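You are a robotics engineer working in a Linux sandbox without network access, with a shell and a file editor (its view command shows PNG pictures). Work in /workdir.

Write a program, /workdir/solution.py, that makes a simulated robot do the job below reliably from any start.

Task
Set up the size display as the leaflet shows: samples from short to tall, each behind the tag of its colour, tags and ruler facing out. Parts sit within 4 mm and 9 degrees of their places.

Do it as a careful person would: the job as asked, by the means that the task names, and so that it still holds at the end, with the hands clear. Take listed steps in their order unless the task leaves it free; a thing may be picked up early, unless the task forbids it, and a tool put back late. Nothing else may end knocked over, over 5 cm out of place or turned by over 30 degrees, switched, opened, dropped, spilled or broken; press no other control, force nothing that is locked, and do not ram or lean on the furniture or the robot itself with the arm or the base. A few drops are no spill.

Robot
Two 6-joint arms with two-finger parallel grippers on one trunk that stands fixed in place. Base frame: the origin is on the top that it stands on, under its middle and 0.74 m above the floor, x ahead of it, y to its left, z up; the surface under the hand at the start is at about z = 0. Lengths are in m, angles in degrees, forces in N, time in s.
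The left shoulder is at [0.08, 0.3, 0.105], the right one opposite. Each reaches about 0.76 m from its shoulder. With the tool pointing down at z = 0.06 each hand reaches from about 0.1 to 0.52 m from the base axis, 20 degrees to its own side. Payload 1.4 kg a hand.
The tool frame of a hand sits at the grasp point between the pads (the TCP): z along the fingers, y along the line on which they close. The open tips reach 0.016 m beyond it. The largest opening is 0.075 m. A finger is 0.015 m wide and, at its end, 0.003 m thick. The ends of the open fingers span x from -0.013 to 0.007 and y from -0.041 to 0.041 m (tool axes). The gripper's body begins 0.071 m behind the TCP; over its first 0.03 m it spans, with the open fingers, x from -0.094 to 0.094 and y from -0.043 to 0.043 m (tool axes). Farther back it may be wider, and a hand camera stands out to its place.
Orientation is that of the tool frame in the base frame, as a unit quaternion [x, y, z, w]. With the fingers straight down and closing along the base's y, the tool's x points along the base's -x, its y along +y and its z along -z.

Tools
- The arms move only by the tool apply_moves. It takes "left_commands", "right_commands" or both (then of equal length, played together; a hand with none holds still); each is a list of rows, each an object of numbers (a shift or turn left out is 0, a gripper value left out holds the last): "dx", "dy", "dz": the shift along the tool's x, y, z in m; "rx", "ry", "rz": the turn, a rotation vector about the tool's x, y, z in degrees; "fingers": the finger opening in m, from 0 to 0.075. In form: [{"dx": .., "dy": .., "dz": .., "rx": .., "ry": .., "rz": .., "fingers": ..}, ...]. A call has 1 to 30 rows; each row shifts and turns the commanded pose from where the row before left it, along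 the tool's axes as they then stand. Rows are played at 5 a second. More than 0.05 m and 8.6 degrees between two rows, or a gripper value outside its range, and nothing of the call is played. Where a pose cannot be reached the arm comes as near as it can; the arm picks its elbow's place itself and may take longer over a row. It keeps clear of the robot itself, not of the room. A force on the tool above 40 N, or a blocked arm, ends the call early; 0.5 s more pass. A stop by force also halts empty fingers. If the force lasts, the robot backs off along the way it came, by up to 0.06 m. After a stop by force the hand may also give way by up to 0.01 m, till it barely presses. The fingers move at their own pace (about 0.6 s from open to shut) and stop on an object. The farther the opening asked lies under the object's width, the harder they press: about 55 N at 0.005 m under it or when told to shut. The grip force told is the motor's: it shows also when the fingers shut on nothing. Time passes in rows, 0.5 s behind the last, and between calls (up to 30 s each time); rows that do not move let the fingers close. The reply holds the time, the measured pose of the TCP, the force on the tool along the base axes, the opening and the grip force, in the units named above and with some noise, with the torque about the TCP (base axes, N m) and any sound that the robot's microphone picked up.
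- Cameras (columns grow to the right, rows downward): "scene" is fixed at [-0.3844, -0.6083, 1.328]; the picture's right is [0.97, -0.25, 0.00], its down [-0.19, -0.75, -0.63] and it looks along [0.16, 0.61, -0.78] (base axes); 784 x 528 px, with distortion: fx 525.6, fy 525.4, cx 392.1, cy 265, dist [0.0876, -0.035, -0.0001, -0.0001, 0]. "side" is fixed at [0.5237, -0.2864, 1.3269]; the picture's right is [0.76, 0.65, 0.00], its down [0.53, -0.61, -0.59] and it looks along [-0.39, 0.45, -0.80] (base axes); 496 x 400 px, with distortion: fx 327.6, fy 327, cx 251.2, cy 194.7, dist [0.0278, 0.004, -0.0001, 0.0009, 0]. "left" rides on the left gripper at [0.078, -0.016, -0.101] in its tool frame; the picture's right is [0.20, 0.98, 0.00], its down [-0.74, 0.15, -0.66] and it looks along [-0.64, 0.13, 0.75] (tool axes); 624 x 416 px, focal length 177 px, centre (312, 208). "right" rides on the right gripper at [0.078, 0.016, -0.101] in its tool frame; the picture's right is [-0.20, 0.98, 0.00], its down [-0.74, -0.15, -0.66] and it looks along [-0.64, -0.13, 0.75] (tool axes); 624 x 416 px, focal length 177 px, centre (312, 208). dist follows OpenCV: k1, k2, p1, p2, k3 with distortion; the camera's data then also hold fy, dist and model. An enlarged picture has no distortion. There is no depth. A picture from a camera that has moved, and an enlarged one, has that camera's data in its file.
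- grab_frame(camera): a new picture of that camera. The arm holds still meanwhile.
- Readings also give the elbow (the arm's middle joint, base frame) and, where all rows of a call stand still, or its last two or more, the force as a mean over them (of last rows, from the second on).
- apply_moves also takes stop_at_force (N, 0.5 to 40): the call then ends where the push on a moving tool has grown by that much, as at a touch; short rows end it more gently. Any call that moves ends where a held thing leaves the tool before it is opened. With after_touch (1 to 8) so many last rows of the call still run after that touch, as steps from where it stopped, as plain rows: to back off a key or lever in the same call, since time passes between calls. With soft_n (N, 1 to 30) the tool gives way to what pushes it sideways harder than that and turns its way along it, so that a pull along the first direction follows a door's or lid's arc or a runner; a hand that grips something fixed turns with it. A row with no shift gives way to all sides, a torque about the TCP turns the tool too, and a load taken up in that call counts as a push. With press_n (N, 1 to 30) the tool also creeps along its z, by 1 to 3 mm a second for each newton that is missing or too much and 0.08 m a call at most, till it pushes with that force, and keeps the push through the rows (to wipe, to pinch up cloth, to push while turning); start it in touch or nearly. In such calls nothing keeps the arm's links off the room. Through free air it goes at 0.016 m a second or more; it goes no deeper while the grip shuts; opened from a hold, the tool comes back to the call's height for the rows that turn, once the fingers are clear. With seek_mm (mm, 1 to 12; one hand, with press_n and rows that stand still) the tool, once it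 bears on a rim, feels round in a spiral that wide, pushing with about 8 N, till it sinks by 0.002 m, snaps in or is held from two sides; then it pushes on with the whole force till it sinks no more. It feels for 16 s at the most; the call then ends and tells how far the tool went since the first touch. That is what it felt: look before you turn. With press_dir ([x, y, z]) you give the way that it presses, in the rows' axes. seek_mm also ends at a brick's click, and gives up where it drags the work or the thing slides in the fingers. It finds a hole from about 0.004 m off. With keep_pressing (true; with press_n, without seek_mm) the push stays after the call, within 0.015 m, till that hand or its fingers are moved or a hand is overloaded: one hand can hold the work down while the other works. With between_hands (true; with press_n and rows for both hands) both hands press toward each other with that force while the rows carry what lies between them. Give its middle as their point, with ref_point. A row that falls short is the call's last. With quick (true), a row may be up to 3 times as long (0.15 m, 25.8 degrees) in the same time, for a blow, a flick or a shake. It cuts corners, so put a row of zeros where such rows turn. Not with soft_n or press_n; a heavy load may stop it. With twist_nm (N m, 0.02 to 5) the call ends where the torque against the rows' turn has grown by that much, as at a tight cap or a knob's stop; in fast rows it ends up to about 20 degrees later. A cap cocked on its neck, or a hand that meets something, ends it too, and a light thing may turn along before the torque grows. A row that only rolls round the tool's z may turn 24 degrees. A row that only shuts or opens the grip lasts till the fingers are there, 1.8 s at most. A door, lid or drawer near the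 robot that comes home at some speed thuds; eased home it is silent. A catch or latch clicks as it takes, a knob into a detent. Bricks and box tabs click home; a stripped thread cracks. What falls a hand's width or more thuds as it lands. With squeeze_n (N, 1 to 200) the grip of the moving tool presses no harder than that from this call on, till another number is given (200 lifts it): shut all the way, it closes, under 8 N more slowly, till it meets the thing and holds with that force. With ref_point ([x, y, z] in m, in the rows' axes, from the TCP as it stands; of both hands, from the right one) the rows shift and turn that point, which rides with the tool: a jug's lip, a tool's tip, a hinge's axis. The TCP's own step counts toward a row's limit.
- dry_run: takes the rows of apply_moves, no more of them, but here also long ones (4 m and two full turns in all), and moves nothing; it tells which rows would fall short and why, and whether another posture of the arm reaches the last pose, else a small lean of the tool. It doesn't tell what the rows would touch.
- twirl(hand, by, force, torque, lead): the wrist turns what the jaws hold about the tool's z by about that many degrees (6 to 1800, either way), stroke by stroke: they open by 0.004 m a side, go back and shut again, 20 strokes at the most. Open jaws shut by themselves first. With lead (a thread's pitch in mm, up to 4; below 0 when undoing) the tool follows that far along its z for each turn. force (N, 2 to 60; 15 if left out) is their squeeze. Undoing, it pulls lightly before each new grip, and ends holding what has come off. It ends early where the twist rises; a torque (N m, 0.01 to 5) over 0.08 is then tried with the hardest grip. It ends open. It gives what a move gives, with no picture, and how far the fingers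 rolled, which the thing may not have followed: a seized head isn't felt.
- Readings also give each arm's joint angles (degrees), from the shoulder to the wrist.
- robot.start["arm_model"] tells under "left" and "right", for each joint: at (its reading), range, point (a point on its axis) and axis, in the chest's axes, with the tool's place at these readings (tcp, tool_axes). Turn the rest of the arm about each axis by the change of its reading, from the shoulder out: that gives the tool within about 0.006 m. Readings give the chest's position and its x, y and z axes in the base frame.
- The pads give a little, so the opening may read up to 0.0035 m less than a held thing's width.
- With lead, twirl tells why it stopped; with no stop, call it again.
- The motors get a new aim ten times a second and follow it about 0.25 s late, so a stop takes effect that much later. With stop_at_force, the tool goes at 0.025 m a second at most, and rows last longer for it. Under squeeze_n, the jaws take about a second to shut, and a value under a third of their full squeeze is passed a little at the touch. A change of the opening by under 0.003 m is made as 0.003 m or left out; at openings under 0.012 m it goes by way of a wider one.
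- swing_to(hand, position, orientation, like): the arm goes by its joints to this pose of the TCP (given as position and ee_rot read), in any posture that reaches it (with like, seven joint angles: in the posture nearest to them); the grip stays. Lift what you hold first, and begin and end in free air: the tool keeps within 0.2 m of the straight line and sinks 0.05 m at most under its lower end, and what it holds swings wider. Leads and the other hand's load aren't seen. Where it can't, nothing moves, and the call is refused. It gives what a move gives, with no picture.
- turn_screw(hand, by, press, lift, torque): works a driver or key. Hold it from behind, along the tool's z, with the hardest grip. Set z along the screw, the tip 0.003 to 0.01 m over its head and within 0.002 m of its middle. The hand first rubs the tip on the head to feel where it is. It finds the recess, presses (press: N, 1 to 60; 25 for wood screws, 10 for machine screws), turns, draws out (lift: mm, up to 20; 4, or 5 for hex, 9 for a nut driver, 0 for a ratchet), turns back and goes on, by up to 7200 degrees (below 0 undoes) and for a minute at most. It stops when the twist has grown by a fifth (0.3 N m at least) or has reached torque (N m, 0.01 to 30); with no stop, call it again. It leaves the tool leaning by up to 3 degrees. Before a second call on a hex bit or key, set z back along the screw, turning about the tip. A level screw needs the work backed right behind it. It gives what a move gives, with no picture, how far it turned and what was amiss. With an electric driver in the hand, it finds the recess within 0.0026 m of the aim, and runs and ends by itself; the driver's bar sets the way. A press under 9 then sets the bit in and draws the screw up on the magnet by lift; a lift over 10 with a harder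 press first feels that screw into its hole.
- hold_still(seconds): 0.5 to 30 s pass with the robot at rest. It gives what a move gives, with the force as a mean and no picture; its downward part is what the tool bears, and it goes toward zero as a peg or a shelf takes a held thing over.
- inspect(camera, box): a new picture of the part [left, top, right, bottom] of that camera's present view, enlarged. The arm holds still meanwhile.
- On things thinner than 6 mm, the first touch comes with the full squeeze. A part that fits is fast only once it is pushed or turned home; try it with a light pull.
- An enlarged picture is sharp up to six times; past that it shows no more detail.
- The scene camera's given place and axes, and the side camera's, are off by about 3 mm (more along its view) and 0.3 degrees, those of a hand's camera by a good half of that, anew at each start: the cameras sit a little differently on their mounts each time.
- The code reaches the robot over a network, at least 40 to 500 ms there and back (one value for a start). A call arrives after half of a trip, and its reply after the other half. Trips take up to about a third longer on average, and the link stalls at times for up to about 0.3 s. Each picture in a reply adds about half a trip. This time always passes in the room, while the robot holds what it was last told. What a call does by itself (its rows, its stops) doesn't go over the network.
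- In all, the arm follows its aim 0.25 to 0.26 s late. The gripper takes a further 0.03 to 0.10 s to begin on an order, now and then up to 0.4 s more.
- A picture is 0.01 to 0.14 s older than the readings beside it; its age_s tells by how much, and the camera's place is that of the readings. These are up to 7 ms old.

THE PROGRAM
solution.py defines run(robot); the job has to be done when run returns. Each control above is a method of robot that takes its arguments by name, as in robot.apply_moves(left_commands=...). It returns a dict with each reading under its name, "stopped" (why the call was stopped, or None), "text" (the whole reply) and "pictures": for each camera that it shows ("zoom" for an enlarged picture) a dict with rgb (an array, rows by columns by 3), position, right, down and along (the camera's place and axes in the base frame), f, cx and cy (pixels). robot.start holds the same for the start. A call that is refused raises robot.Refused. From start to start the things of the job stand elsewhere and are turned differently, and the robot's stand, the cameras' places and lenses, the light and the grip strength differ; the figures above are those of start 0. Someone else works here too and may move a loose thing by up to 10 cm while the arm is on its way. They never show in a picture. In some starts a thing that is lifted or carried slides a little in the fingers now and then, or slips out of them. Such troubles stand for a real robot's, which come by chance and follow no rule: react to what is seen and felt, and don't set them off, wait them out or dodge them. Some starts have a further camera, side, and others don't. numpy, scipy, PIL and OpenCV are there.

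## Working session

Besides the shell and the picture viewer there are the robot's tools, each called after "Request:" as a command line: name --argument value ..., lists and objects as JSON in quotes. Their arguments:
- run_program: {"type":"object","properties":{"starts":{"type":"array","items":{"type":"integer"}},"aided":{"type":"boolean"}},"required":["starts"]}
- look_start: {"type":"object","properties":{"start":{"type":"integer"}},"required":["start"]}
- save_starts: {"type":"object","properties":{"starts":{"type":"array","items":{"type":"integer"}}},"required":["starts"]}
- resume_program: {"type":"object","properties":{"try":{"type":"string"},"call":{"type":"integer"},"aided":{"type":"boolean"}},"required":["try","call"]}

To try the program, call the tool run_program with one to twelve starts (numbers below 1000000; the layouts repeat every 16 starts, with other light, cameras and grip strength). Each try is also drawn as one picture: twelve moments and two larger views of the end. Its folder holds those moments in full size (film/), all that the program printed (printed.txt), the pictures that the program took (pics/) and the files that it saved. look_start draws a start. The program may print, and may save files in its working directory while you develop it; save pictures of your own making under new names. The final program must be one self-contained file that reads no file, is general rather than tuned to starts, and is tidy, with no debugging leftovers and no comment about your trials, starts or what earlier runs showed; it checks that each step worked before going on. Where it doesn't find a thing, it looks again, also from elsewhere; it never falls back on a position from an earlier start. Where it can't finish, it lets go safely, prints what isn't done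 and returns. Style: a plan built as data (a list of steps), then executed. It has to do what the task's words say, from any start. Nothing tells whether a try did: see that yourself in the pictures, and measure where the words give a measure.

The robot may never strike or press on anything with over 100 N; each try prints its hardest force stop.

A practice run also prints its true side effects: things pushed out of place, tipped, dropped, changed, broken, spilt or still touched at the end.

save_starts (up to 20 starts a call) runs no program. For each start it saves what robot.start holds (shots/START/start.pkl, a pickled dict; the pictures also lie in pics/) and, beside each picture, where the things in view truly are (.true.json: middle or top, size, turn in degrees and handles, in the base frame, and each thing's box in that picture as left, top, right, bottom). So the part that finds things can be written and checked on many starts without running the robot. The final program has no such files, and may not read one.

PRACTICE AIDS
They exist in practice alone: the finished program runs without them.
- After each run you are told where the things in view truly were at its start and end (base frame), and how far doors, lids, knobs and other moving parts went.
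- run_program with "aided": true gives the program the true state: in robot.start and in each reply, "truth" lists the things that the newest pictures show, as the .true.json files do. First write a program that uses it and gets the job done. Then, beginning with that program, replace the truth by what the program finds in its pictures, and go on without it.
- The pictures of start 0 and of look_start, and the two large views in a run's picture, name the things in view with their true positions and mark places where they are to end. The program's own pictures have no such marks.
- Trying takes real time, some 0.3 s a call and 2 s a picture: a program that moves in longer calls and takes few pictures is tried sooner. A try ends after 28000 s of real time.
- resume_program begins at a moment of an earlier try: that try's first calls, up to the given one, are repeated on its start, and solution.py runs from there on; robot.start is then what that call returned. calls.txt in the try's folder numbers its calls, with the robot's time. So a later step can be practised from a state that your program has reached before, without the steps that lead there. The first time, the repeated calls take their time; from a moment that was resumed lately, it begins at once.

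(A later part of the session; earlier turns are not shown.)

```bash
cd /workdir; ls; wc -l src/*.py; ls tries 2>/dev/null | tail -20; df -h . | tail -1
```

```text
build.py
dev
exp
lib.py
mont.py
pics
runs
shots
solution.py
src
start0
tmp
   40 src/00_head.py
   70 src/10_geometry.py
  230 src/20_arm.py
  216 src/30_shapes.py
  194 src/40_vision.py
  124 src/45_search.py
   85 src/50_calibration.py
  186 src/55_scene.py
  322 src/60_planner.py
  401 src/70_worker.py
   60 src/80_plan.py
 1928 total
/dev/vda        252G  5.6G   76G   7% /
```

```bash
cd /workdir; cat src/00_head.py src/10_geometry.py src/20_arm.py
```

```text
"""Set up the size display: plinths, samples from short to tall, ruler and tags.

The hand cameras find the things and, from views of the board, the errors of the arms' readings.
Every part is then looked at, taken, measured in the hand, fitted into its seat and checked.
Lengths are in m and angles in radians; a frame is a 4 x 4 matrix.
"""
import itertools
import re
from contextlib import suppress
from dataclasses import dataclass, field
from functools import cache, cached_property, reduce

import cv2
import numpy as np
from scipy import ndimage
from scipy.optimize import least_squares, linear_sum_assignment
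from scipy.sparse.csgraph import dijkstra
from scipy.spatial import ConvexHull
from scipy.spatial.transform import Rotation

MM = 1e-3
DEG = np.pi / 180
X, Y, Z = 0, 1, 2
U = np.array([MM] * 3 + [DEG] * 3)  # dbg


class Failed(Exception):
    """A step did not work; the message says why."""


class Barred(Failed):
    """A move was not made, as the arm would meet the robot's own body."""


class Lost(Failed):
    """A thing is not where it was thought to be."""

    def __init__(self, thing):
        super().__init__(f"the {thing.name} is not where it was")
        self.thing = thing
# ---------------------------------------------------------------- geometry

def shift(x=0.0, y=0.0, z=0.0):
    T = np.tile(np.eye(4), np.broadcast(x, y, z).shape + (1, 1))
    T[..., X, 3], T[..., Y, 3], T[..., Z, 3] = x, y, z
    return T


def turn(axis, angle):
    T = np.tile(np.eye(4), np.shape(angle) + (1, 1))
    i, j = (axis + 1) % 3, (axis + 2) % 3
    T[..., i, i] = T[..., j, j] = np.cos(angle)
    T[..., j, i], T[..., i, j] = np.sin(angle), -np.sin(angle)
    return T


def standing(x, y, yaw=0.0, z=0.0):
    return shift(x, y, z) @ turn(Z, yaw)


def inv(T):
    return np.linalg.inv(T)


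def twist(v):
    """The frame for a shift and a rotation vector."""
    v = np.asarray(v, float)
    T = shift(v[..., 0], v[..., 1], v[..., 2])
    T[..., :3, :3] = Rotation.from_rotvec(v[..., 3:].reshape(-1, 3)).as_matrix().reshape(v.shape[:-1] + (3, 3))
    return T


def untwist(T):
    angles = Rotation.from_matrix(T[..., :3, :3].reshape(-1, 3, 3)).as_rotvec()
    return np.concatenate([T[..., :3, 3], angles.reshape(T.shape[:-2] + (3,))], -1)


def apply(T, points):
    return np.asarray(points) @ np.swapaxes(T[..., :3, :3], -1, -2) + (T[..., None, :3, 3] if T.ndim > 2 else T[:3, 3])


def norm(v):
    return np.sqrt(np.einsum("...i,...i", v, v))


def unit(v):
    return v / np.maximum(norm(v), 1e-12)[..., None]


def heading(T):
    return np.arctan2(T[..., Y, X], T[..., X, X])


def lean(T):
    return np.arccos(np.clip(T[..., Z, Z], -1, 1))


def lying(T):
    return lean(T) > 45 * DEG


def ramp(value, low, high):
    return np.clip((value - low) / (high - low), 0, 1)


def spread_in(pose, deviations):
    """The covariance of a pose's twist, given six standard deviations in the frame that the pose is seen from."""
    back = pose[:3, :3].T
    carry = np.block([[back, -back @ np.cross(np.eye(3), pose[:3, 3])], [np.zeros((3, 3)), back]])
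    return carry @ np.diag(np.square(deviations)) @ carry.T
# ---------------------------------------------------------------- arms

# Joints, from the shoulder out: yaw, shoulder, elbow, pitch, side, roll.
SIDES = {"left": 1, "right": -1}
TOOL_DOWN = turn(Y, np.pi)
WRIST_TO_TCP = np.array([0.044, 0, 0.1663])
LOWEST = np.array([-146, -86, 4, -87, -86, -116.5]) * DEG
HIGHEST = np.array([146, 116, 173, 87, 86, 116.5]) * DEG
FRICTION = np.array([0.24, 0.68, 0.52, 0.58, 0.55, 0.45]) * DEG    # how far a moving joint trails its aim
STIFFNESS = np.array([80, 80, 80, 10, 10, 10])      # N m per radian
OPEN = 0.075
ROW = {"dx": 1, "dy": 1, "dz": 1, "rx": DEG, "ry": DEG, "rz": DEG}      # a row's fields and their units

# The errors of an arm's readings, with their likely sizes.
OFFSET, BASE, TOOL, CAMERA, SAG, PLAY = (slice(*ends) for ends in itertools.pairwise((0, 6, 12, 15, 18, 22, 28)))
ERROR_SIZE = np.r_[np.array([1, 1, 1, 3, 3, 3]) * DEG, 3 * MM, 3 * MM, 6 * MM, np.array([1, 1, 0.3]) * DEG,
                   [3 * MM] * 3, [0.2 * DEG] * 3, np.array([0.05, 0.1, 0.5, 0.5]) * DEG, [0.1 * DEG] * 6]


def links(q):
    """The frames of upper arm, forearm, wrist and tool, seen from the foot of the arm's first joint."""
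    q = np.moveaxis(q, -1, 0)
    upper = turn(Z, q[0]) @ shift(0.02) @ turn(Y, q[1])
    fore = upper @ shift(z=0.264) @ turn(Y, q[2] - np.pi / 2)
    wrist = fore @ shift(0.245, 0, 0.06) @ turn(Y, q[3] - np.pi / 2)
    return upper, fore, wrist, wrist @ shift(z=-0.074) @ turn(X, q[4]) @ turn(Z, q[5]) @ TOOL_DOWN @ shift(*WRIST_TO_TCP)


def joints_for(tool):
    """The joints that give these tool frames (seen as in links); NaN where they are too far."""
    x, y, z = np.moveaxis(tool[..., :3, 3] - tool[..., :3, :3] @ WRIST_TO_TCP, -1, 0)
    yaw = np.arctan2(y, x)
    M = turn(Z, -yaw) @ tool @ TOOL_DOWN
    tilt = np.arctan2(M[..., X, Z], M[..., Z, Z])
    out, up = np.hypot(x, y) - 0.02 + 0.074 * np.sin(tilt), z + 0.074 * np.cos(tilt)
    upper, fore = 0.264, np.hypot(0.245, 0.06)
    with np.errstate(invalid="ignore"):
        bend = np.arccos((out ** 2 + up ** 2 - upper ** 2 - fore ** 2) / (2 * upper * fore))
    shoulder = np.arctan2(out, up) - np.arctan2(fore * np.sin(bend), upper + fore * np.cos(bend))
    elbow = bend + np.arctan2(0.06, 0.245)
    return np.stack([yaw, shoulder, elbow, tilt - shoulder - elbow + np.pi,
                     np.arcsin(np.clip(-M[..., Y, Z], -1, 1)), np.arctan2(M[..., Y, X], M[..., Y, Y])], -1)


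def weight_torques(q):
    """Roughly what the arm's own weight asks of the shoulder, elbow, pitch and side joints (N m)."""
    upper, fore, wrist, _ = links(q * [0, 1, 1, 1, 1, 1])
    hand = wrist @ shift(z=-0.074) @ turn(X, q[..., 4]) @ shift(z=-0.08)
    pitch = 7 * (hand - wrist)[..., X, 3] - 0.4 * wrist[..., X, Z]
    elbow = pitch + 17 * (wrist - fore)[..., X, 3]
    return np.stack([elbow + 28 * (fore - upper)[..., X, 3], elbow, pitch,
                     -7 * hand[..., Y, 3] * wrist[..., Z, Z]], -1)


def friction(q):
    """FRICTION in this posture: at shoulder and elbow it grows with the load."""
    return FRICTION + np.pad((np.abs(weight_torques(q)) - [5.5, 4.5, 0, 0]) * [0.085, 0.1, 0, 0] * DEG, 1)


def raised(yaw, side=0.0, roll=0.0):
    """Joint positions with the hand drawn in, high above everything on the bench."""
    return np.array([yaw, -30, 90, 85, side, roll]) * DEG


class Arm:
    """One arm. `read` and `aim` are its measured and commanded joints; `error` turns readings into true poses."""

    def __init__(self, robot, hand):
        self.robot, self.hand, self.side = robot, hand, SIDES[hand]
        self.foot = shift(0.06, 0.3 * self.side, 0.105)
        self.parked = raised(60 * self.side)
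        self.error = np.zeros(len(ERROR_SIZE))
        self.gains = np.ones(3)
        self.note(robot.start)
        self.aim, self.command = self.read, links(self.read)[-1]
        self.opening = OPEN
        self.barred = []      # joint positions that the robot would not take

    def note(self, reply):
        self.angles = reply[f"{self.hand}_joint angles"]
        j, s = np.radians(self.angles), self.side
        tool = links(np.array([-s * j[0], j[1], j[3], j[4], s * (j[5] - np.pi / 2), s * j[6]]))[-1]
        tool[:3, 3] = reply[f"{self.hand}_position"] - self.foot[:3, 3]
        self.read = joints_for(tool)
        self.width = reply[f"{self.hand}_width"]

    def true_links(self, q, pull=0.0, error=None):
        """The links in the base frame for these readings; `pull` is the aim's lead over them."""
        error = self.error if error is None else error
        true = q + error[..., OFFSET] + error[..., PLAY] * np.clip(pull / FRICTION, -1, 1)
        true[..., 1:5] += error[..., SAG] * weight_torques(q)
        foot = self.foot @ twist(error[..., BASE])
        *arm, tool = (foot @ link for link in links(true))
        return *arm, tool @ shift(*np.moveaxis(error[..., TOOL], -1, 0))

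    def mount(self, error=None):
        """The camera's frame in the tool's."""
        return MOUNTS[self.hand] @ twist(np.r_[0, 0, 0, (self.error if error is None else error)[CAMERA]])

    def tool(self, q=None):
        if q is None:
            return self.true_links(self.read, self.aim - self.read)[-1]
        return self.true_links(q)[-1]

    def solve(self, tool):
        """The readings at which the tool truly has these poses; NaN where it can't."""
        true = joints_for(inv(self.foot @ twist(self.error[BASE])) @ tool @ shift(*-self.error[TOOL]))
        q = true - self.error[OFFSET]
        q[..., 1:5] -= self.error[SAG] * weight_torques(q)
        return np.where(((q > LOWEST) & (q < HIGHEST)).all(-1, keepdims=True), q, np.nan)

    def send(self, aims, fingers):
        """Make one call with a row for each aim. The robot rounds the rows, so each makes up for the one before."""
        command, rows = self.command, []
        for tool in links(aims)[-1]:
            step = untwist(inv(command) @ tool)
            step = np.r_[step[:3].round(4), (step[3:] / DEG).round(2)]
            command = command @ twist(step * list(ROW.values()))
            rows.append(dict(zip(ROW, step.tolist())))
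        if fingers is not None:
            rows[0]["fingers"] = self.opening = float(np.clip(fingers, 0, OPEN))
        order = {f"{self.hand}_commands": rows}
        if np.abs(aims - self.aim).max() > 3 * DEG:
            if short := re.search(r"fall short: row (\d+)", self.robot.dry_run(**order)["text"]):
                self.barred.append(aims[int(short[1]) - 1])
                raise Barred(f"the {self.hand} arm would meet the robot's body")
        reply = self.robot.apply_moves(**order)
        self.note(reply)
        self.aim, self.command = aims[-1], command
        if reply["stopped"] or any("out of reach" in key for key in reply):
            self.aim, self.command = self.read, links(self.read)[-1]
            raise Failed(f"the {self.hand} arm stopped short ({reply['stopped'] or 'out of reach'})")

    def play(self, aims, fingers=None):
        """Move the aim through these joint positions, a row each, or more where a step is too long for one."""
        aims = np.vstack([self.aim, aims])
        while True:
            tools = links(aims)[-1]
            steps = untwist(inv(tools[:-1]) @ tools[1:])
            long = np.flatnonzero((norm(steps[:, :3]) > 0.045) | (norm(steps[:, 3:]) > 8.3 * DEG))
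            if not len(long):
                break
            aims = np.insert(aims, long + 1, (aims[long] + aims[long + 1]) / 2, axis=0)
        for first in range(1, len(aims), 30):
            self.send(aims[first:first + 30], fingers if first == 1 else None)

    def follow(self, path, push=0.0, fingers=None):
        """Pass through these joint positions, a row each, with the aim ahead by the joints' friction and the push."""
        if np.isnan(path).any():
            raise Failed(f"the {self.hand} arm cannot reach")
        lag, aims = np.clip((self.aim - self.read - push) / friction(self.read), -1, 1), []
        for q, step in zip(path, np.diff(path, axis=0, prepend=self.read[None])):
            lag = np.clip(lag + step / (0.02 * DEG), -1, 1)
            aims.append(q + lag * friction(q) + push)
        self.play(aims + aims[-1:], fingers)

    def anchor(self):
        """Set the aim to where the arm is. Near its own body the robot trims moves without telling, so the aim can stray."""
        aim, tool = self.read, self.foot @ links(self.read)[-1]
        with suppress(self.robot.Refused):
            self.note(self.robot.swing_to(hand=self.hand, position=tool[:3, 3].tolist(), like=list(self.angles),
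                                          orientation=Rotation.from_matrix(tool[:3, :3]).as_quat().tolist()))
            self.aim, self.command = aim, links(aim)[-1]

    def travel(self, waypoints, fingers=None):
        """Go through these joint positions, easing in and out."""
        corners = np.vstack([self.read, waypoints])
        cost = np.abs(np.diff(corners, axis=0)) * np.array([1.6, 1.6, 1.4, 1, 1, 0.8]) / (7 * DEG)
        along = np.r_[0, np.cumsum(norm(cost) + 1e-9)]
        t = np.linspace(0, 1, int(along[-1] * 1.3) + 4)[1:]
        eased = along[-1] * (t - 0.45 * np.sin(2 * np.pi * t) / np.pi)
        self.follow(np.stack([np.interp(eased, along, joint) for joint in corners.T], -1), fingers=fingers)

    def rise(self, height):
        """Go straight up by this much, or as far as the arm can."""
        t = np.linspace(0, 1, int(abs(height) / (6 * MM)) + 4)[1:]
        path = self.solve(shift(z=np.sin(t * np.pi / 2) * height) @ self.tool(self.read))
        path = path[np.isfinite(path.cumsum(0)).all(-1)]
        if height > 0 and len(path):
            self.follow(path)

    def levers(self, point):
        """How a point of the tool moves with each joint."""
        return (apply(self.tool(self.read + 1e-6 * np.eye(6)), [point])[:, 0] - apply(self.tool(self.read), point)) / 1e-6

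    def glide(self, tool, speed=0.03, point=(0, 0, 0), force=(0, 0, 0)):
        """Go straight to a pose nearby, turning about a point of the tool, which pushes with this force."""
        start = self.tool(self.read) @ shift(*point)
        step = untwist(inv(start) @ tool @ shift(*point))
        t = np.linspace(0, 1, int(max(norm(step[:3]), 0.15 * norm(step[3:])) / (0.2 * speed)) + 4)[1:]
        tools = start @ twist(np.sin(t * np.pi / 2)[:, None] * step) @ inv(shift(*point))
        self.follow(self.solve(tools), self.levers(point) @ force / STIFFNESS)

    def creep(self, steps, point):
        """Turn some joints a little further, leaving alone those that would hardly move the point.

        Where something holds the tool back, each call adds to the push, up to a few newtons.
        """
        moving = np.abs(steps) * np.maximum(norm(self.levers(point)), 0.06) > 0.3 * MM
        lead = np.sign(steps) * np.clip(np.sign(steps) * (self.aim - self.read), *np.outer([0.7, 2.5], friction(self.read)))
        aim = np.where(moving, self.read + steps + lead, self.aim)
        self.play([*np.linspace(self.aim, aim, 4)[1:], aim])

    def home_in(self, tool, point, tolerance):
        """Correct the pose till a point of the tool is where it should be; its height matters least."""
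        for slack in np.array([0, 0, 0, 0.2, 0.4, 0.7, 1, 1.5, 2]) * MM:
            if norm((apply(self.tool(), point) - apply(tool, point)) * [1, 1, 0.6]) < tolerance + slack:
                return
            steps = self.solve(tool) - self.solve(self.tool())
            if np.isnan(steps).any():
                break
            self.creep(steps, point)
        raise Failed(f"the {self.hand} hand did not get to its place")

    def nudge(self, point, way):
        """Shift a point of the tool a little, mostly by wrist and shoulder. The big joints never ease off upward."""
        levers, ease = self.levers(point), np.array([0.03, 1, 0.03, 4, 4, 0])
        steps = ease * (levers @ np.linalg.solve(levers.T * ease @ levers + 1e-5 * np.eye(3), way))
        steps[1:3] *= steps[1:3] * levers[1:3, Z] < 0
        self.creep(steps, point)

    def sway(self, point, force, push=(0, 0, 0)):
        """Let a point of the tool push to and fro with this force, and for good with that one."""
        levers = self.levers(point)
        aim, swing = self.aim + levers @ push / STIFFNESS, levers @ force / STIFFNESS
        swing[3:5] += np.clip(swing[3:5] / (0.5 * DEG), -1, 1) * FRICTION[3:5]
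        self.play([*aim + np.array([0.4, 0.8, 1, 0.4, -0.4, -0.8, -1, -0.4, 0.4, 0.6, 0, 0])[:, None] * swing])

    def set_fingers(self, opening):
        self.play([self.aim], opening)
```

```bash
cd /workdir; cat src/30_shapes.py src/40_vision.py
```

```text
# ---------------------------------------------------------------- shapes

# What a pixel can show. Each is one bit, so that a surface may look like several of them.
WOOD, GREEN, DARK, GREY, BROWN, RED, PURPLE, YELLOW, ORANGE, TEAL, BLUE, PRINT, SEEN = (1 << bit for bit in range(13))
BLACK = DARK | GREY
UP = np.array([0.0, 0, 1])


def outside(beyond):
    """The signed distance from a box, given how far beyond it a point is along each axis."""
    return norm(np.maximum(beyond, 0)) + np.minimum(reduce(np.maximum, np.moveaxis(beyond, -1, 0)), 0)


class Solid:
    """A convex piece of a thing."""

    def __init__(self, corners, colour=0):
        self.corners, self.colour = np.array(corners, float), colour
        self.planes = np.unique(ConvexHull(self.corners).equations.round(7), axis=0)

    def distance(self, points):
        return (points @ self.planes[:, :3].T + self.planes[:, 3]).max(-1)

    @cached_property
    def wires(self):
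        """Points on the lines between all corners."""
        return np.vstack([np.linspace(a, b, int(norm(b - a) / (6 * MM)) + 2) for a, b in itertools.combinations(self.corners, 2)])

    def outline(self, eye):
        return []

    def hides(self, eye, points, margin):
        """Whether the piece, grown by the margin, lies between the eye and each point."""
        at_eye = self.planes[:, :3] @ eye + self.planes[:, 3] - margin
        rate = (points - eye) @ self.planes[:, :3].T
        crossing = -at_eye / np.where(np.abs(rate) < 1e-12, 1e-12, rate)
        return np.where(rate < 0, crossing, 0).max(-1) < np.minimum(np.where(rate < 0, 1, crossing).min(-1), 1)


class Block(Solid):
    def __init__(self, length, width, bottom, top, colour):
        self.half = np.array([length, width, top - bottom]) * MM / 2
        self.middle = UP * (top + bottom) * MM / 2
        super().__init__(self.middle + self.half * list(itertools.product((-1, 1), repeat=3)), colour)

    def distance(self, points):
        return outside(np.abs(points - self.middle) - self.half)

    def outline(self, eye):
        """Points on the silhouette as the eye sees it, with the edges' directions and a way out of the piece."""
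        axes, rows = np.eye(3), []
        for k, a, b in itertools.product(range(3), (-1, 1), (-1, 1)):
            first, second = a * axes[k - 1], b * axes[k - 2]
            middle = self.middle + (first + second) * self.half
            if ((eye - middle) @ first > 0) != ((eye - middle) @ second > 0):
                count = int(np.clip(self.half[k] / (1.5 * MM), 2, 28))
                rows += [(middle + t * self.half * axes[k], axes[k], unit(first + second))
                         for t in (np.arange(count) + 0.5) / count * 1.8 - 0.9]
        return rows


class Rod(Solid):
    def __init__(self, radius, bottom, top, colour):
        self.radius, self.ends = radius * MM, (bottom * MM, top * MM)
        ring = self.radius / np.cos(np.pi / 12) * self.spokes(np.arange(12) * np.pi / 6)
        super().__init__([point + UP * z for point in ring for z in self.ends], colour)
        self.planes[:, 3] += np.where(np.abs(self.planes[:, Z]) < 0.5, 0.035 * self.radius, 0)

    @staticmethod
    def spokes(angles):
        return np.stack([np.cos(angles), np.sin(angles), np.zeros_like(angles)], -1)

    def distance(self, points):
        return outside(np.stack([norm(points[..., :2]) - self.radius,
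                                 np.maximum(self.ends[0] - points[..., Z], points[..., Z] - self.ends[1])], -1))

    def outline(self, eye):
        toward = np.arctan2(eye[Y], eye[X])
        seen = np.arccos(min(self.radius / max(norm(eye[:2]), 1e-9), 1))
        count = int(np.clip((self.ends[1] - self.ends[0]) / (3 * MM), 2, 14))
        rows = [(out * self.radius + UP * z, UP, out) for out in self.spokes(toward + np.array([-seen, seen]))
                for z in np.linspace(*self.ends, count + 2)[1:-1] if seen > 0.2]
        for z, way in zip(self.ends, (-1, 1)):
            for out in self.spokes(toward + (np.arange(24) + 0.5) * np.pi / 12):
                point = out * self.radius + UP * z
                if ((eye - point) @ out > 0) != ((eye[Z] - z) * way > 0):
                    rows.append((point, np.cross(UP, out), unit(out + way * UP)))
        return rows


def square_rim(x, y, length, width, z):
    rows = []
    for out in Rod.spokes(np.arange(4) * np.pi / 2):
        along, half = np.cross(UP, out), np.array([length, width, 0]) / 2
        steps = np.linspace(-0.75, 0.75, 6) if np.abs(along) @ half > 5 else [-0.3, 0, 0.3]
        rows += [((np.array([x, y, z]) + (out + t * along) * half) * MM, along, out) for t in steps]
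    return rows


def round_rim(radius, z):
    return [((out * radius + UP * z) * MM, np.cross(UP, out), out) for out in Rod.spokes(np.arange(24) * np.pi / 12)]


@dataclass(eq=False)
class Shape:
    """A thing's pieces, around its upright axis with z = 0 at its foot, and the rims of the holes in its top."""
    solids: list
    rims: list = field(default_factory=list)
    turns: int = 1      # ways to stand that serve equally; 0 for a round thing
    holds: tuple = ()   # heights down to which the fingertips may come to take it (mm)
    band: tuple = ()    # radius and height of the ring at which a round thing's first colour ends (mm)

    def __post_init__(self):
        self.corners = np.vstack([solid.corners for solid in self.solids])
        self.height = self.corners[:, Z].max()
        self.radius = norm(self.corners[:, :2]).max()
        self.colour = self.solids[0].colour

    def distance(self, points):
        return np.min([solid.distance(points) for solid in self.solids], axis=0)

    @cached_property
    def skin(self):
        """Points all over the surface, some 12 mm apart."""
        left = np.vstack([solid.wires for solid in self.solids])
        left, points = np.vstack([self.corners, left[self.distance(left) > -1 * MM]]), []
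        while len(left):
            points.append(left[0])
            left = left[norm(left - left[0]) > 12 * MM]
        return np.array(points)

    def edges(self, eye):
        """Points, directions, ways out and inner colours (0 at a rim) of the edges that the eye sees."""
        rows = [(*row, solid.colour) for solid in self.solids for row in solid.outline(eye)]
        rows += [(*row, 0) for row in self.rims if eye[Z] > self.height]
        points, _, out, _ = (np.array(column) for column in zip(*rows))
        keep = np.ones(len(points), bool)
        for solid in self.solids if len(self.solids) > 1 else ():
            keep &= ~solid.hides(eye, eye + 3 * (points + 1.0 * MM * out - eye), 0.0)
        rows = list(itertools.compress(rows, keep))
        if self.band and norm(eye[:2]) > 3 * self.radius:
            rows += [((out * self.band[0] + UP * self.band[1]) * MM, np.cross(UP, out), UP, self.colour)
                     for out in Rod.spokes(np.arctan2(eye[Y], eye[X]) + np.linspace(-0.8, 0.8, 10))]
        return [np.array(column) for column in zip(*rows)]


PLACES = [-85 + 53 * k for k in range(5)]      # along the board and the rack, from the ruler's end (mm)
RULER_PLACE = -135
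BOARD = Shape([Block(320, 110, 0, 28, GREEN)],
              [row for x in PLACES for row in square_rim(x, 20, 37.15, 37.15, 28) + square_rim(x, -40, 37.1, 4.9, 28)]
              + square_rim(RULER_PLACE, 20, 28.9, 3.6, 28))
RACK = Shape([Block(320, 40, 0, 24, BROWN)], turns=2)
RACK_SEATS = [shift(RULER_PLACE * MM, 0, 4 * MM)] + [shift(x * MM, 0, 12 * MM) for x in PLACES]
TRAY = Shape([Block(180, 100, 0, 20, BROWN)], turns=2)
LEAFLET = Shape([Block(420, 1, 0, 297, PRINT),     # the sheet and the easel behind it, before they lean back
                 Solid([(x * MM, y * MM, z * MM) for x in (-145, 145) for y, z in ((2, 5), (2, 292), (170, 90))])])
LEAFLET_LEAN = turn(X, -27 * DEG)
PLINTH = Shape([Block(36, 36, 0, 28, BLACK)], round_rim(11.5, 28), turns=4, holds=(14,))
RULER = Shape([Block(28, 3, 0, 165, RED)], holds=(75, 95, 115))
SAMPLES = {     # from short to tall
    "key light": Shape([Rod(11, 0, 37, PURPLE), Rod(12.9, 42, 54, BLACK)], turns=0, holds=(37,), band=(11, 37.2)),
    "pill capsule": Shape([Rod(11, 0, 47, YELLOW), Rod(12, 48, 59, YELLOW), Rod(4, 59, 68, YELLOW)],
                          turns=0, holds=(43,), band=(12.6, 47.6)),
    "match case": Shape([Rod(11, 0, 65, ORANGE), Rod(14.3, 66, 83, ORANGE)], turns=0, holds=(64,), band=(14.3, 66)),
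    "monocular": Shape([Rod(11, 0, 28, TEAL), Rod(13, 34, 76, TEAL), Rod(10.6, 76, 88, BLACK), Rod(12.5, 92, 99, BLACK)],
                       turns=0, holds=(56,), band=(13, 76)),
    "penlight": Shape([Rod(11, 0, 28, BLUE), Rod(9.3, 34, 92, BLUE), Rod(12, 102, 122, BLACK)],
                      turns=0, holds=(101,), band=(9.3, 92.4)),
}
TAGS = {name: Shape([Block(36, 4, 0, 40, shape.colour)], holds=(20,)) for name, shape in SAMPLES.items()}

# A finger, in mm: its outline in the tool's x and z, with its thickness there; and the gripper's body.
FINGER = [(-1, 16, 2.5), (11, 16, 2.5), (-15, 0, 4), (-33, -20, 11), (-58, -40, 19), (11, -55, 26), (-98, -53, 26),
          (-98, -70, 26), (11, -70, 26)]
FINGERS = {s: Solid([(x * MM, s * y * MM, z * MM) for x, z, thick in FINGER for y in (0, thick)]) for s in (-1, 1)}
BODY = Solid(np.array(list(itertools.product((-98, 11), (-50, 50), (-200, -62)))) * MM)
UPPER_ARM = Shape([Block(78, 52, 0, 264, 0)])
FOREARM = Shape([Block(320, 70, -40, 100, 0)])
SHOULDER = Shape([Block(102, 42, -105, 43, 0)])
MOUNTS = {"left": twist(np.r_[np.array([77.8, -16.2, -100.6]) * MM, np.array([-34.35, -27.95, 74.72]) * DEG]),
          "right": twist(np.r_[np.array([77.9, 16.3, -99.9]) * MM, np.array([-29.5, -36.25, 96.85]) * DEG])}


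@dataclass(eq=False)
class Thing:
    name: str
    shape: Shape
    pose: np.ndarray = None
    berth: float = 0.0      # extra room to leave round it

    def distance(self, points):
        return self.shape.distance(apply(inv(self.pose), points))

    def hides(self, eye, points, margin):
        back = inv(self.pose)
        return np.any([solid.hides(apply(back, eye), apply(back, points), margin) for solid in self.shape.solids], axis=0)


class Group:
    """A holder and the things that stand in it, as one shape in the holder's frame."""

    def __init__(self, things):
        self.members = [Thing(thing.name, thing.shape, inv(things[0].pose) @ thing.pose) for thing in things]
        self.corners = np.vstack([apply(member.pose, member.shape.corners) for member in self.members])

    def edges(self, eye):
        rows = []
        for member in self.members:
            points, along, out, colours = member.shape.edges(apply(inv(member.pose), eye))
            points, along, out = apply(member.pose, points), along @ member.pose[:3, :3].T, out @ member.pose[:3, :3].T
            keep = np.ones(len(points), bool)
            for other in self.members:
                if other is not member:
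                    keep &= ~other.hides(eye, points + 2 * MM * unit(eye - points), 1 * MM)
            rows.append((points[keep], along[keep], out[keep], colours[keep]))
        return [np.concatenate(column) for column in zip(*rows)]
# ---------------------------------------------------------------- pictures

LOOKS = [   # hue in degrees, saturation, value
    (WOOD, (32, 52), (0.16, 0.6), (70, 999)), (WOOD, (32, 85), (0.07, 0.4), (200, 999)),
    (GREEN, (88, 185), (0.07, 0.36), (70, 999)), (BROWN, (8, 32), (0.1, 0.58), (35, 180)),
    (DARK, (0, 359.99), (0, 0.5), (0, 72)), (GREY, (0, 359.99), (0, 0.12), (50, 999)),
    (RED, (335, 14), (0.48, 1), (35, 999)), (ORANGE, (12, 29), (0.55, 1), (55, 999)),
    (YELLOW, (34, 64), (0.56, 1), (55, 999)), (TEAL, (100, 198), (0.22, 1), (20, 999)),
    (TEAL, (55, 170), (0.15, 1), (20, 115)), (BLUE, (205, 248), (0.33, 1), (25, 999)),
    (PURPLE, (255, 350), (0.14, 0.75), (25, 999))]
BLANK = {"rgb": np.zeros((416, 624, 3), np.uint8), "f": 177.0, "cx": 312.0, "cy": 208.0}


def colours_of(rgb, gains):
    """What each pixel of a picture looks like."""
    balanced = np.where(rgb < 250, np.minimum(rgb * gains, 255), 255).astype(np.float32)
    hue, saturation, value = cv2.split(cv2.cvtColor(cv2.GaussianBlur(balanced, (0, 0), 0.7), cv2.COLOR_RGB2HSV))
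    bits = np.zeros(hue.shape, np.uint16)
    for colour, (first, last), (palest, fullest), (darkest, brightest) in LOOKS:
        bits[((hue - first) % 360 <= (last - first) % 360) & (saturation >= palest) & (saturation <= fullest)
             & (value >= darkest) & (value <= brightest)] |= colour
    pen = np.ones((11, 11), np.uint8)
    pale = ((saturation < 0.15) & (value > 110)).astype(np.uint8)
    sheet = cv2.morphologyEx(cv2.morphologyEx(pale, cv2.MORPH_CLOSE, pen), cv2.MORPH_OPEN, pen) > 0
    ink = sheet & (cv2.morphologyEx(value, cv2.MORPH_BLACKHAT, pen) > 0.1 * value)
    printed = sheet & (cv2.blur(ink.astype(np.float32), (25, 25)) > 0.02)
    return np.where(printed, bits & ~np.uint16(WOOD) | PRINT, bits)


def whiteness(pictures):
    """The gains that make the pale things in these pictures (wall, paper) grey."""
    pixels = np.vstack([rgb[::6, ::6].reshape(-1, 3) for rgb in pictures]).astype(float)
    pixels = pixels[(pixels.max(1) > 90) & (pixels.max(1) < 250)]
    gains = np.ones(3)
    for spread in (0.3, 0.18, 0.12):
        balanced = pixels * gains
        pale = np.median((pixels / pixels.mean(1, keepdims=True))[np.ptp(balanced, axis=1) < spread * balanced.max(1)], 0)
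        gains = 1 / pale
    return gains


class View:
    """A picture from a hand's camera, with the arm's state when it was taken."""

    def __init__(self, arm, picture=BLANK, q=None):
        self.arm, self.q, self.pull, self.width = arm, arm.read if q is None else q, arm.aim - arm.read, arm.width
        self.rgb, self.f, self.centre = picture["rgb"], picture["f"], np.array([picture["cx"], picture["cy"]])
        self.size = np.array(self.rgb.shape[1::-1])
        self.locate()

    @cached_property
    def colours(self):
        return colours_of(self.rgb, self.arm.gains)

    def locate(self):
        """Work out where the camera was, and the pieces of the robot that may stand in its way."""
        upper, _, _, self.tool = self.arm.true_links(self.q, self.pull)
        self.camera = self.tool @ self.arm.mount()
        self.blinds = [(finger, self.tool @ shift(y=s * self.width / 2)) for s, finger in FINGERS.items()]
        self.blinds += [(BODY, self.tool), (UPPER_ARM.solids[0], upper), (SHOULDER.solids[0], standing(*upper[:2, 3], self.q[0], upper[Z, 3]))]
        self.__dict__.pop("looks", None)

    def project(self, points, camera=None):
        camera = self.camera if camera is None else camera
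        x, y, z = np.moveaxis(np.tensordot(points - camera[:3, 3], camera[:3, :3], 1), -1, 0)
        ahead = z > 0.01
        scale = self.f / np.maximum(z, 0.01)
        return np.stack([np.where(ahead, side * scale + middle, -1e4) for side, middle in zip((x, y), self.centre)], -1)

    def inside(self, uv, border=0):
        return ((uv > border) & (uv < self.size - border)).all(-1)

    def at(self, image, uv):
        u, v = (np.clip(uv[..., k], 0, self.size[k] - 1).astype(int) for k in (0, 1))
        return image.take(v * self.size[0] + u)

    @cached_property
    def looks(self):
        """The colours of the pixels, all marked SEEN, but none where the robot covers them or on the border."""
        covered = np.zeros(self.rgb.shape[:2], np.uint8)
        for solid, frame in self.blinds:
            uv = self.project(apply(frame, solid.wires))
            if self.inside(uv, -5000).any():
                cv2.fillConvexPoly(covered, cv2.convexHull(uv[self.inside(uv, -5000)].astype(np.int32)), 1)
        clear = ndimage.maximum_filter(covered, int(0.05 * self.f) | 1) == 0
        return np.pad(((self.colours | SEEN) * clear)[1:-1, 1:-1], 1)

    def shows(self, points):
        return self.at(self.looks, self.project(points))

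    def hidden(self, points, things, margin=2 * MM):
        eye = self.camera[:3, 3]
        points = points + 2.5 * margin * unit(eye - points)
        hidden = np.zeros(len(points), bool)
        for solid, frame in self.blinds:
            back = inv(frame)
            hidden |= solid.hides(apply(back, eye), apply(back, points), 2.5 * MM)
        for thing in things:
            hidden |= thing.hides(eye, points, margin)
        return hidden

    def find_edges(self, shape, pose, reach, things, lenient=False):
        """Where the shape's edges really lie, sought up to `reach` pixels across them; if lenient, also where they glare.

        Gives for each edge point in sight its offset in pixels (NaN where none is found), and how
        that offset changes with a twist of the pose.
        """
        points, along, out, colours = shape.edges(apply(inv(pose), self.camera[:3, 3]))
        uv = self.project(apply(pose, points))
        keep = self.inside(uv, 4)
        keep[keep] = ~self.hidden(apply(pose, points[keep]), things)
        if not keep.any():
            return np.zeros(0), np.zeros((0, 6))
        points, along, out, colours, uv = points[keep], along[keep], out[keep], colours[keep], uv[keep]
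        slopes = np.stack([self.project(apply(pose, points + 1e-5 * axis)) - uv for axis in np.eye(3)], -1) / 1e-5
        tangent = unit(np.einsum("nij,nj->ni", slopes, along))
        normal = tangent[:, ::-1] * [1, -1]
        normal *= np.where(np.einsum("ni,nij,nj->n", normal, slopes, out) < 0, -1, 1)[:, None]
        steps = np.arange(-reach - 4, reach + 4.01, 0.5)
        line = uv[:, None] + normal[:, None] * steps[:, None]
        profile = sum(cv2.remap(self.rgb, (line + side * tangent[:, None] - 0.5).astype(np.float32), None,
                                cv2.INTER_LINEAR, borderMode=cv2.BORDER_REPLICATE).astype(np.float32) for side in (-1, 0, 1))
        change = ndimage.gaussian_filter1d(profile / 3, 1.6, axis=1, order=1) * 2
        rim = colours[:, None] == 0
        strength = np.where(rim, np.maximum(change.mean(-1), 0), norm(change))
        own = ndimage.uniform_filter1d((self.at(self.colours, line) & colours[:, None] > 0).astype(float), 5, axis=1)
        fitting = np.where(rim, 1, np.maximum(np.roll(own, 5, 1) * (1 - 0.75 * np.roll(own, -5, 1)), 0.14 * lenient))
        peaks = (strength >= np.roll(strength, 1, 1)) & (strength > np.roll(strength, -1, 1)) & (np.abs(steps) <= reach)
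        score = peaks * fitting * np.sqrt(strength) * (strength > 2) * np.exp(-(steps / reach) ** 2) * self.inside(line, 2)
        rows, best = np.arange(len(uv)), np.clip(score.argmax(1), 1, len(steps) - 2)
        before, top, after = (strength[rows, best + k] for k in (-1, 0, 1))
        offsets = steps[best] + 0.25 * (before - after) / np.minimum(before - 2 * top + after, -1e-6)
        pull = np.einsum("ni,nij->nj", normal, slopes)
        return np.where(score[rows, best] > 0.3, offsets, np.nan), np.hstack([pull, np.cross(points, pull)])


def zoom(arm, box):
    return View(arm, arm.robot.inspect(camera=arm.hand, box=[int(edge) for edge in box])["pictures"]["zoom"])


def look(arm, points=None):
    """A new view from the arm's camera: all of it, or the part around these points, enlarged."""
    if points is None:
        return View(arm, arm.robot.grab_frame(camera=arm.hand)["pictures"][arm.hand])
    whole = View(arm)
    uv = np.clip(whole.project(points), 0, whole.size)
    size = 2 * np.ceil(np.clip((np.ptp(uv, axis=0) + 12) / [6, 4], 20, 104).max()) * np.array([3, 2])
    corner = np.clip((uv.min(0) + uv.max(0) - size) // 2, 0, whole.size - size)
    return zoom(arm, (*corner, *corner + size))


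@dataclass
class Fit:
    pose: np.ndarray
    sought: int             # how many of the shape's edge points are in sight
    count: int              # how many of them lie on edges of the pictures
    knowledge: np.ndarray   # what the pictures tell of the pose's twist, as an inverse covariance

    @property
    def support(self):
        return self.count / max(self.sought, 1)


def fit(shape, views, pose, spread, things=(), reach=8 * MM, slack=0.0, lenient=False):
    """Move the pose till the shape's edges lie on those in the views.

    `spread` is how far off it is likely to be (a twist's covariance, or its six standard deviations), `reach`
    how far edges are sought at first, and `slack` how well the views agree with each other.
    """
    anchor = pose
    prior = np.diag(1 / np.square(spread)) if np.ndim(spread) == 1 else inv(spread)
    for shrink in (1, 0.7, 0.45, 0.25, 0.12, 0.0):
        offsets, slopes, widths = [], [], []
        for view in views:
            scale = view.f / norm(pose[:3, 3] - view.camera[:3, 3])
            pixels = max(2.5, (reach * shrink + 1.5 * slack) * scale)
            found, slope = view.find_edges(shape, pose, min(pixels, 70), things, lenient)
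            offsets.append(found), slopes.append(slope), widths.append(np.full(len(found), pixels / 4))
        offsets, slopes, widths = np.concatenate(offsets), np.vstack(slopes), np.concatenate(widths)
        sought, found = len(offsets), np.isfinite(offsets)
        offsets, slopes, widths = offsets[found], slopes[found], widths[found]
        step, away = np.zeros(6), untwist(inv(anchor) @ pose)
        for softness in (3, 2, 1.4, 1, 1):
            misfit = offsets - slopes @ step
            weights = 1 / (1 + (misfit / (softness * widths)) ** 2) ** 2 / (2 * widths) ** 2
            knowledge = slopes.T * weights @ slopes
            step = np.linalg.solve(knowledge + prior, slopes.T @ (weights * offsets) - prior @ away)
        pose = pose @ twist(step)
    return Fit(pose, sought, int((np.abs(offsets - slopes @ step) < 2 * widths).sum()), knowledge)


def best_of(fits, bonus):
    """The fit that the pictures bear out best; the first, which is the expected one, gets a bonus."""
    return max(fits, key=lambda seen: seen.count * seen.support ** 2 * (bonus if seen is fits[0] else 1))
```

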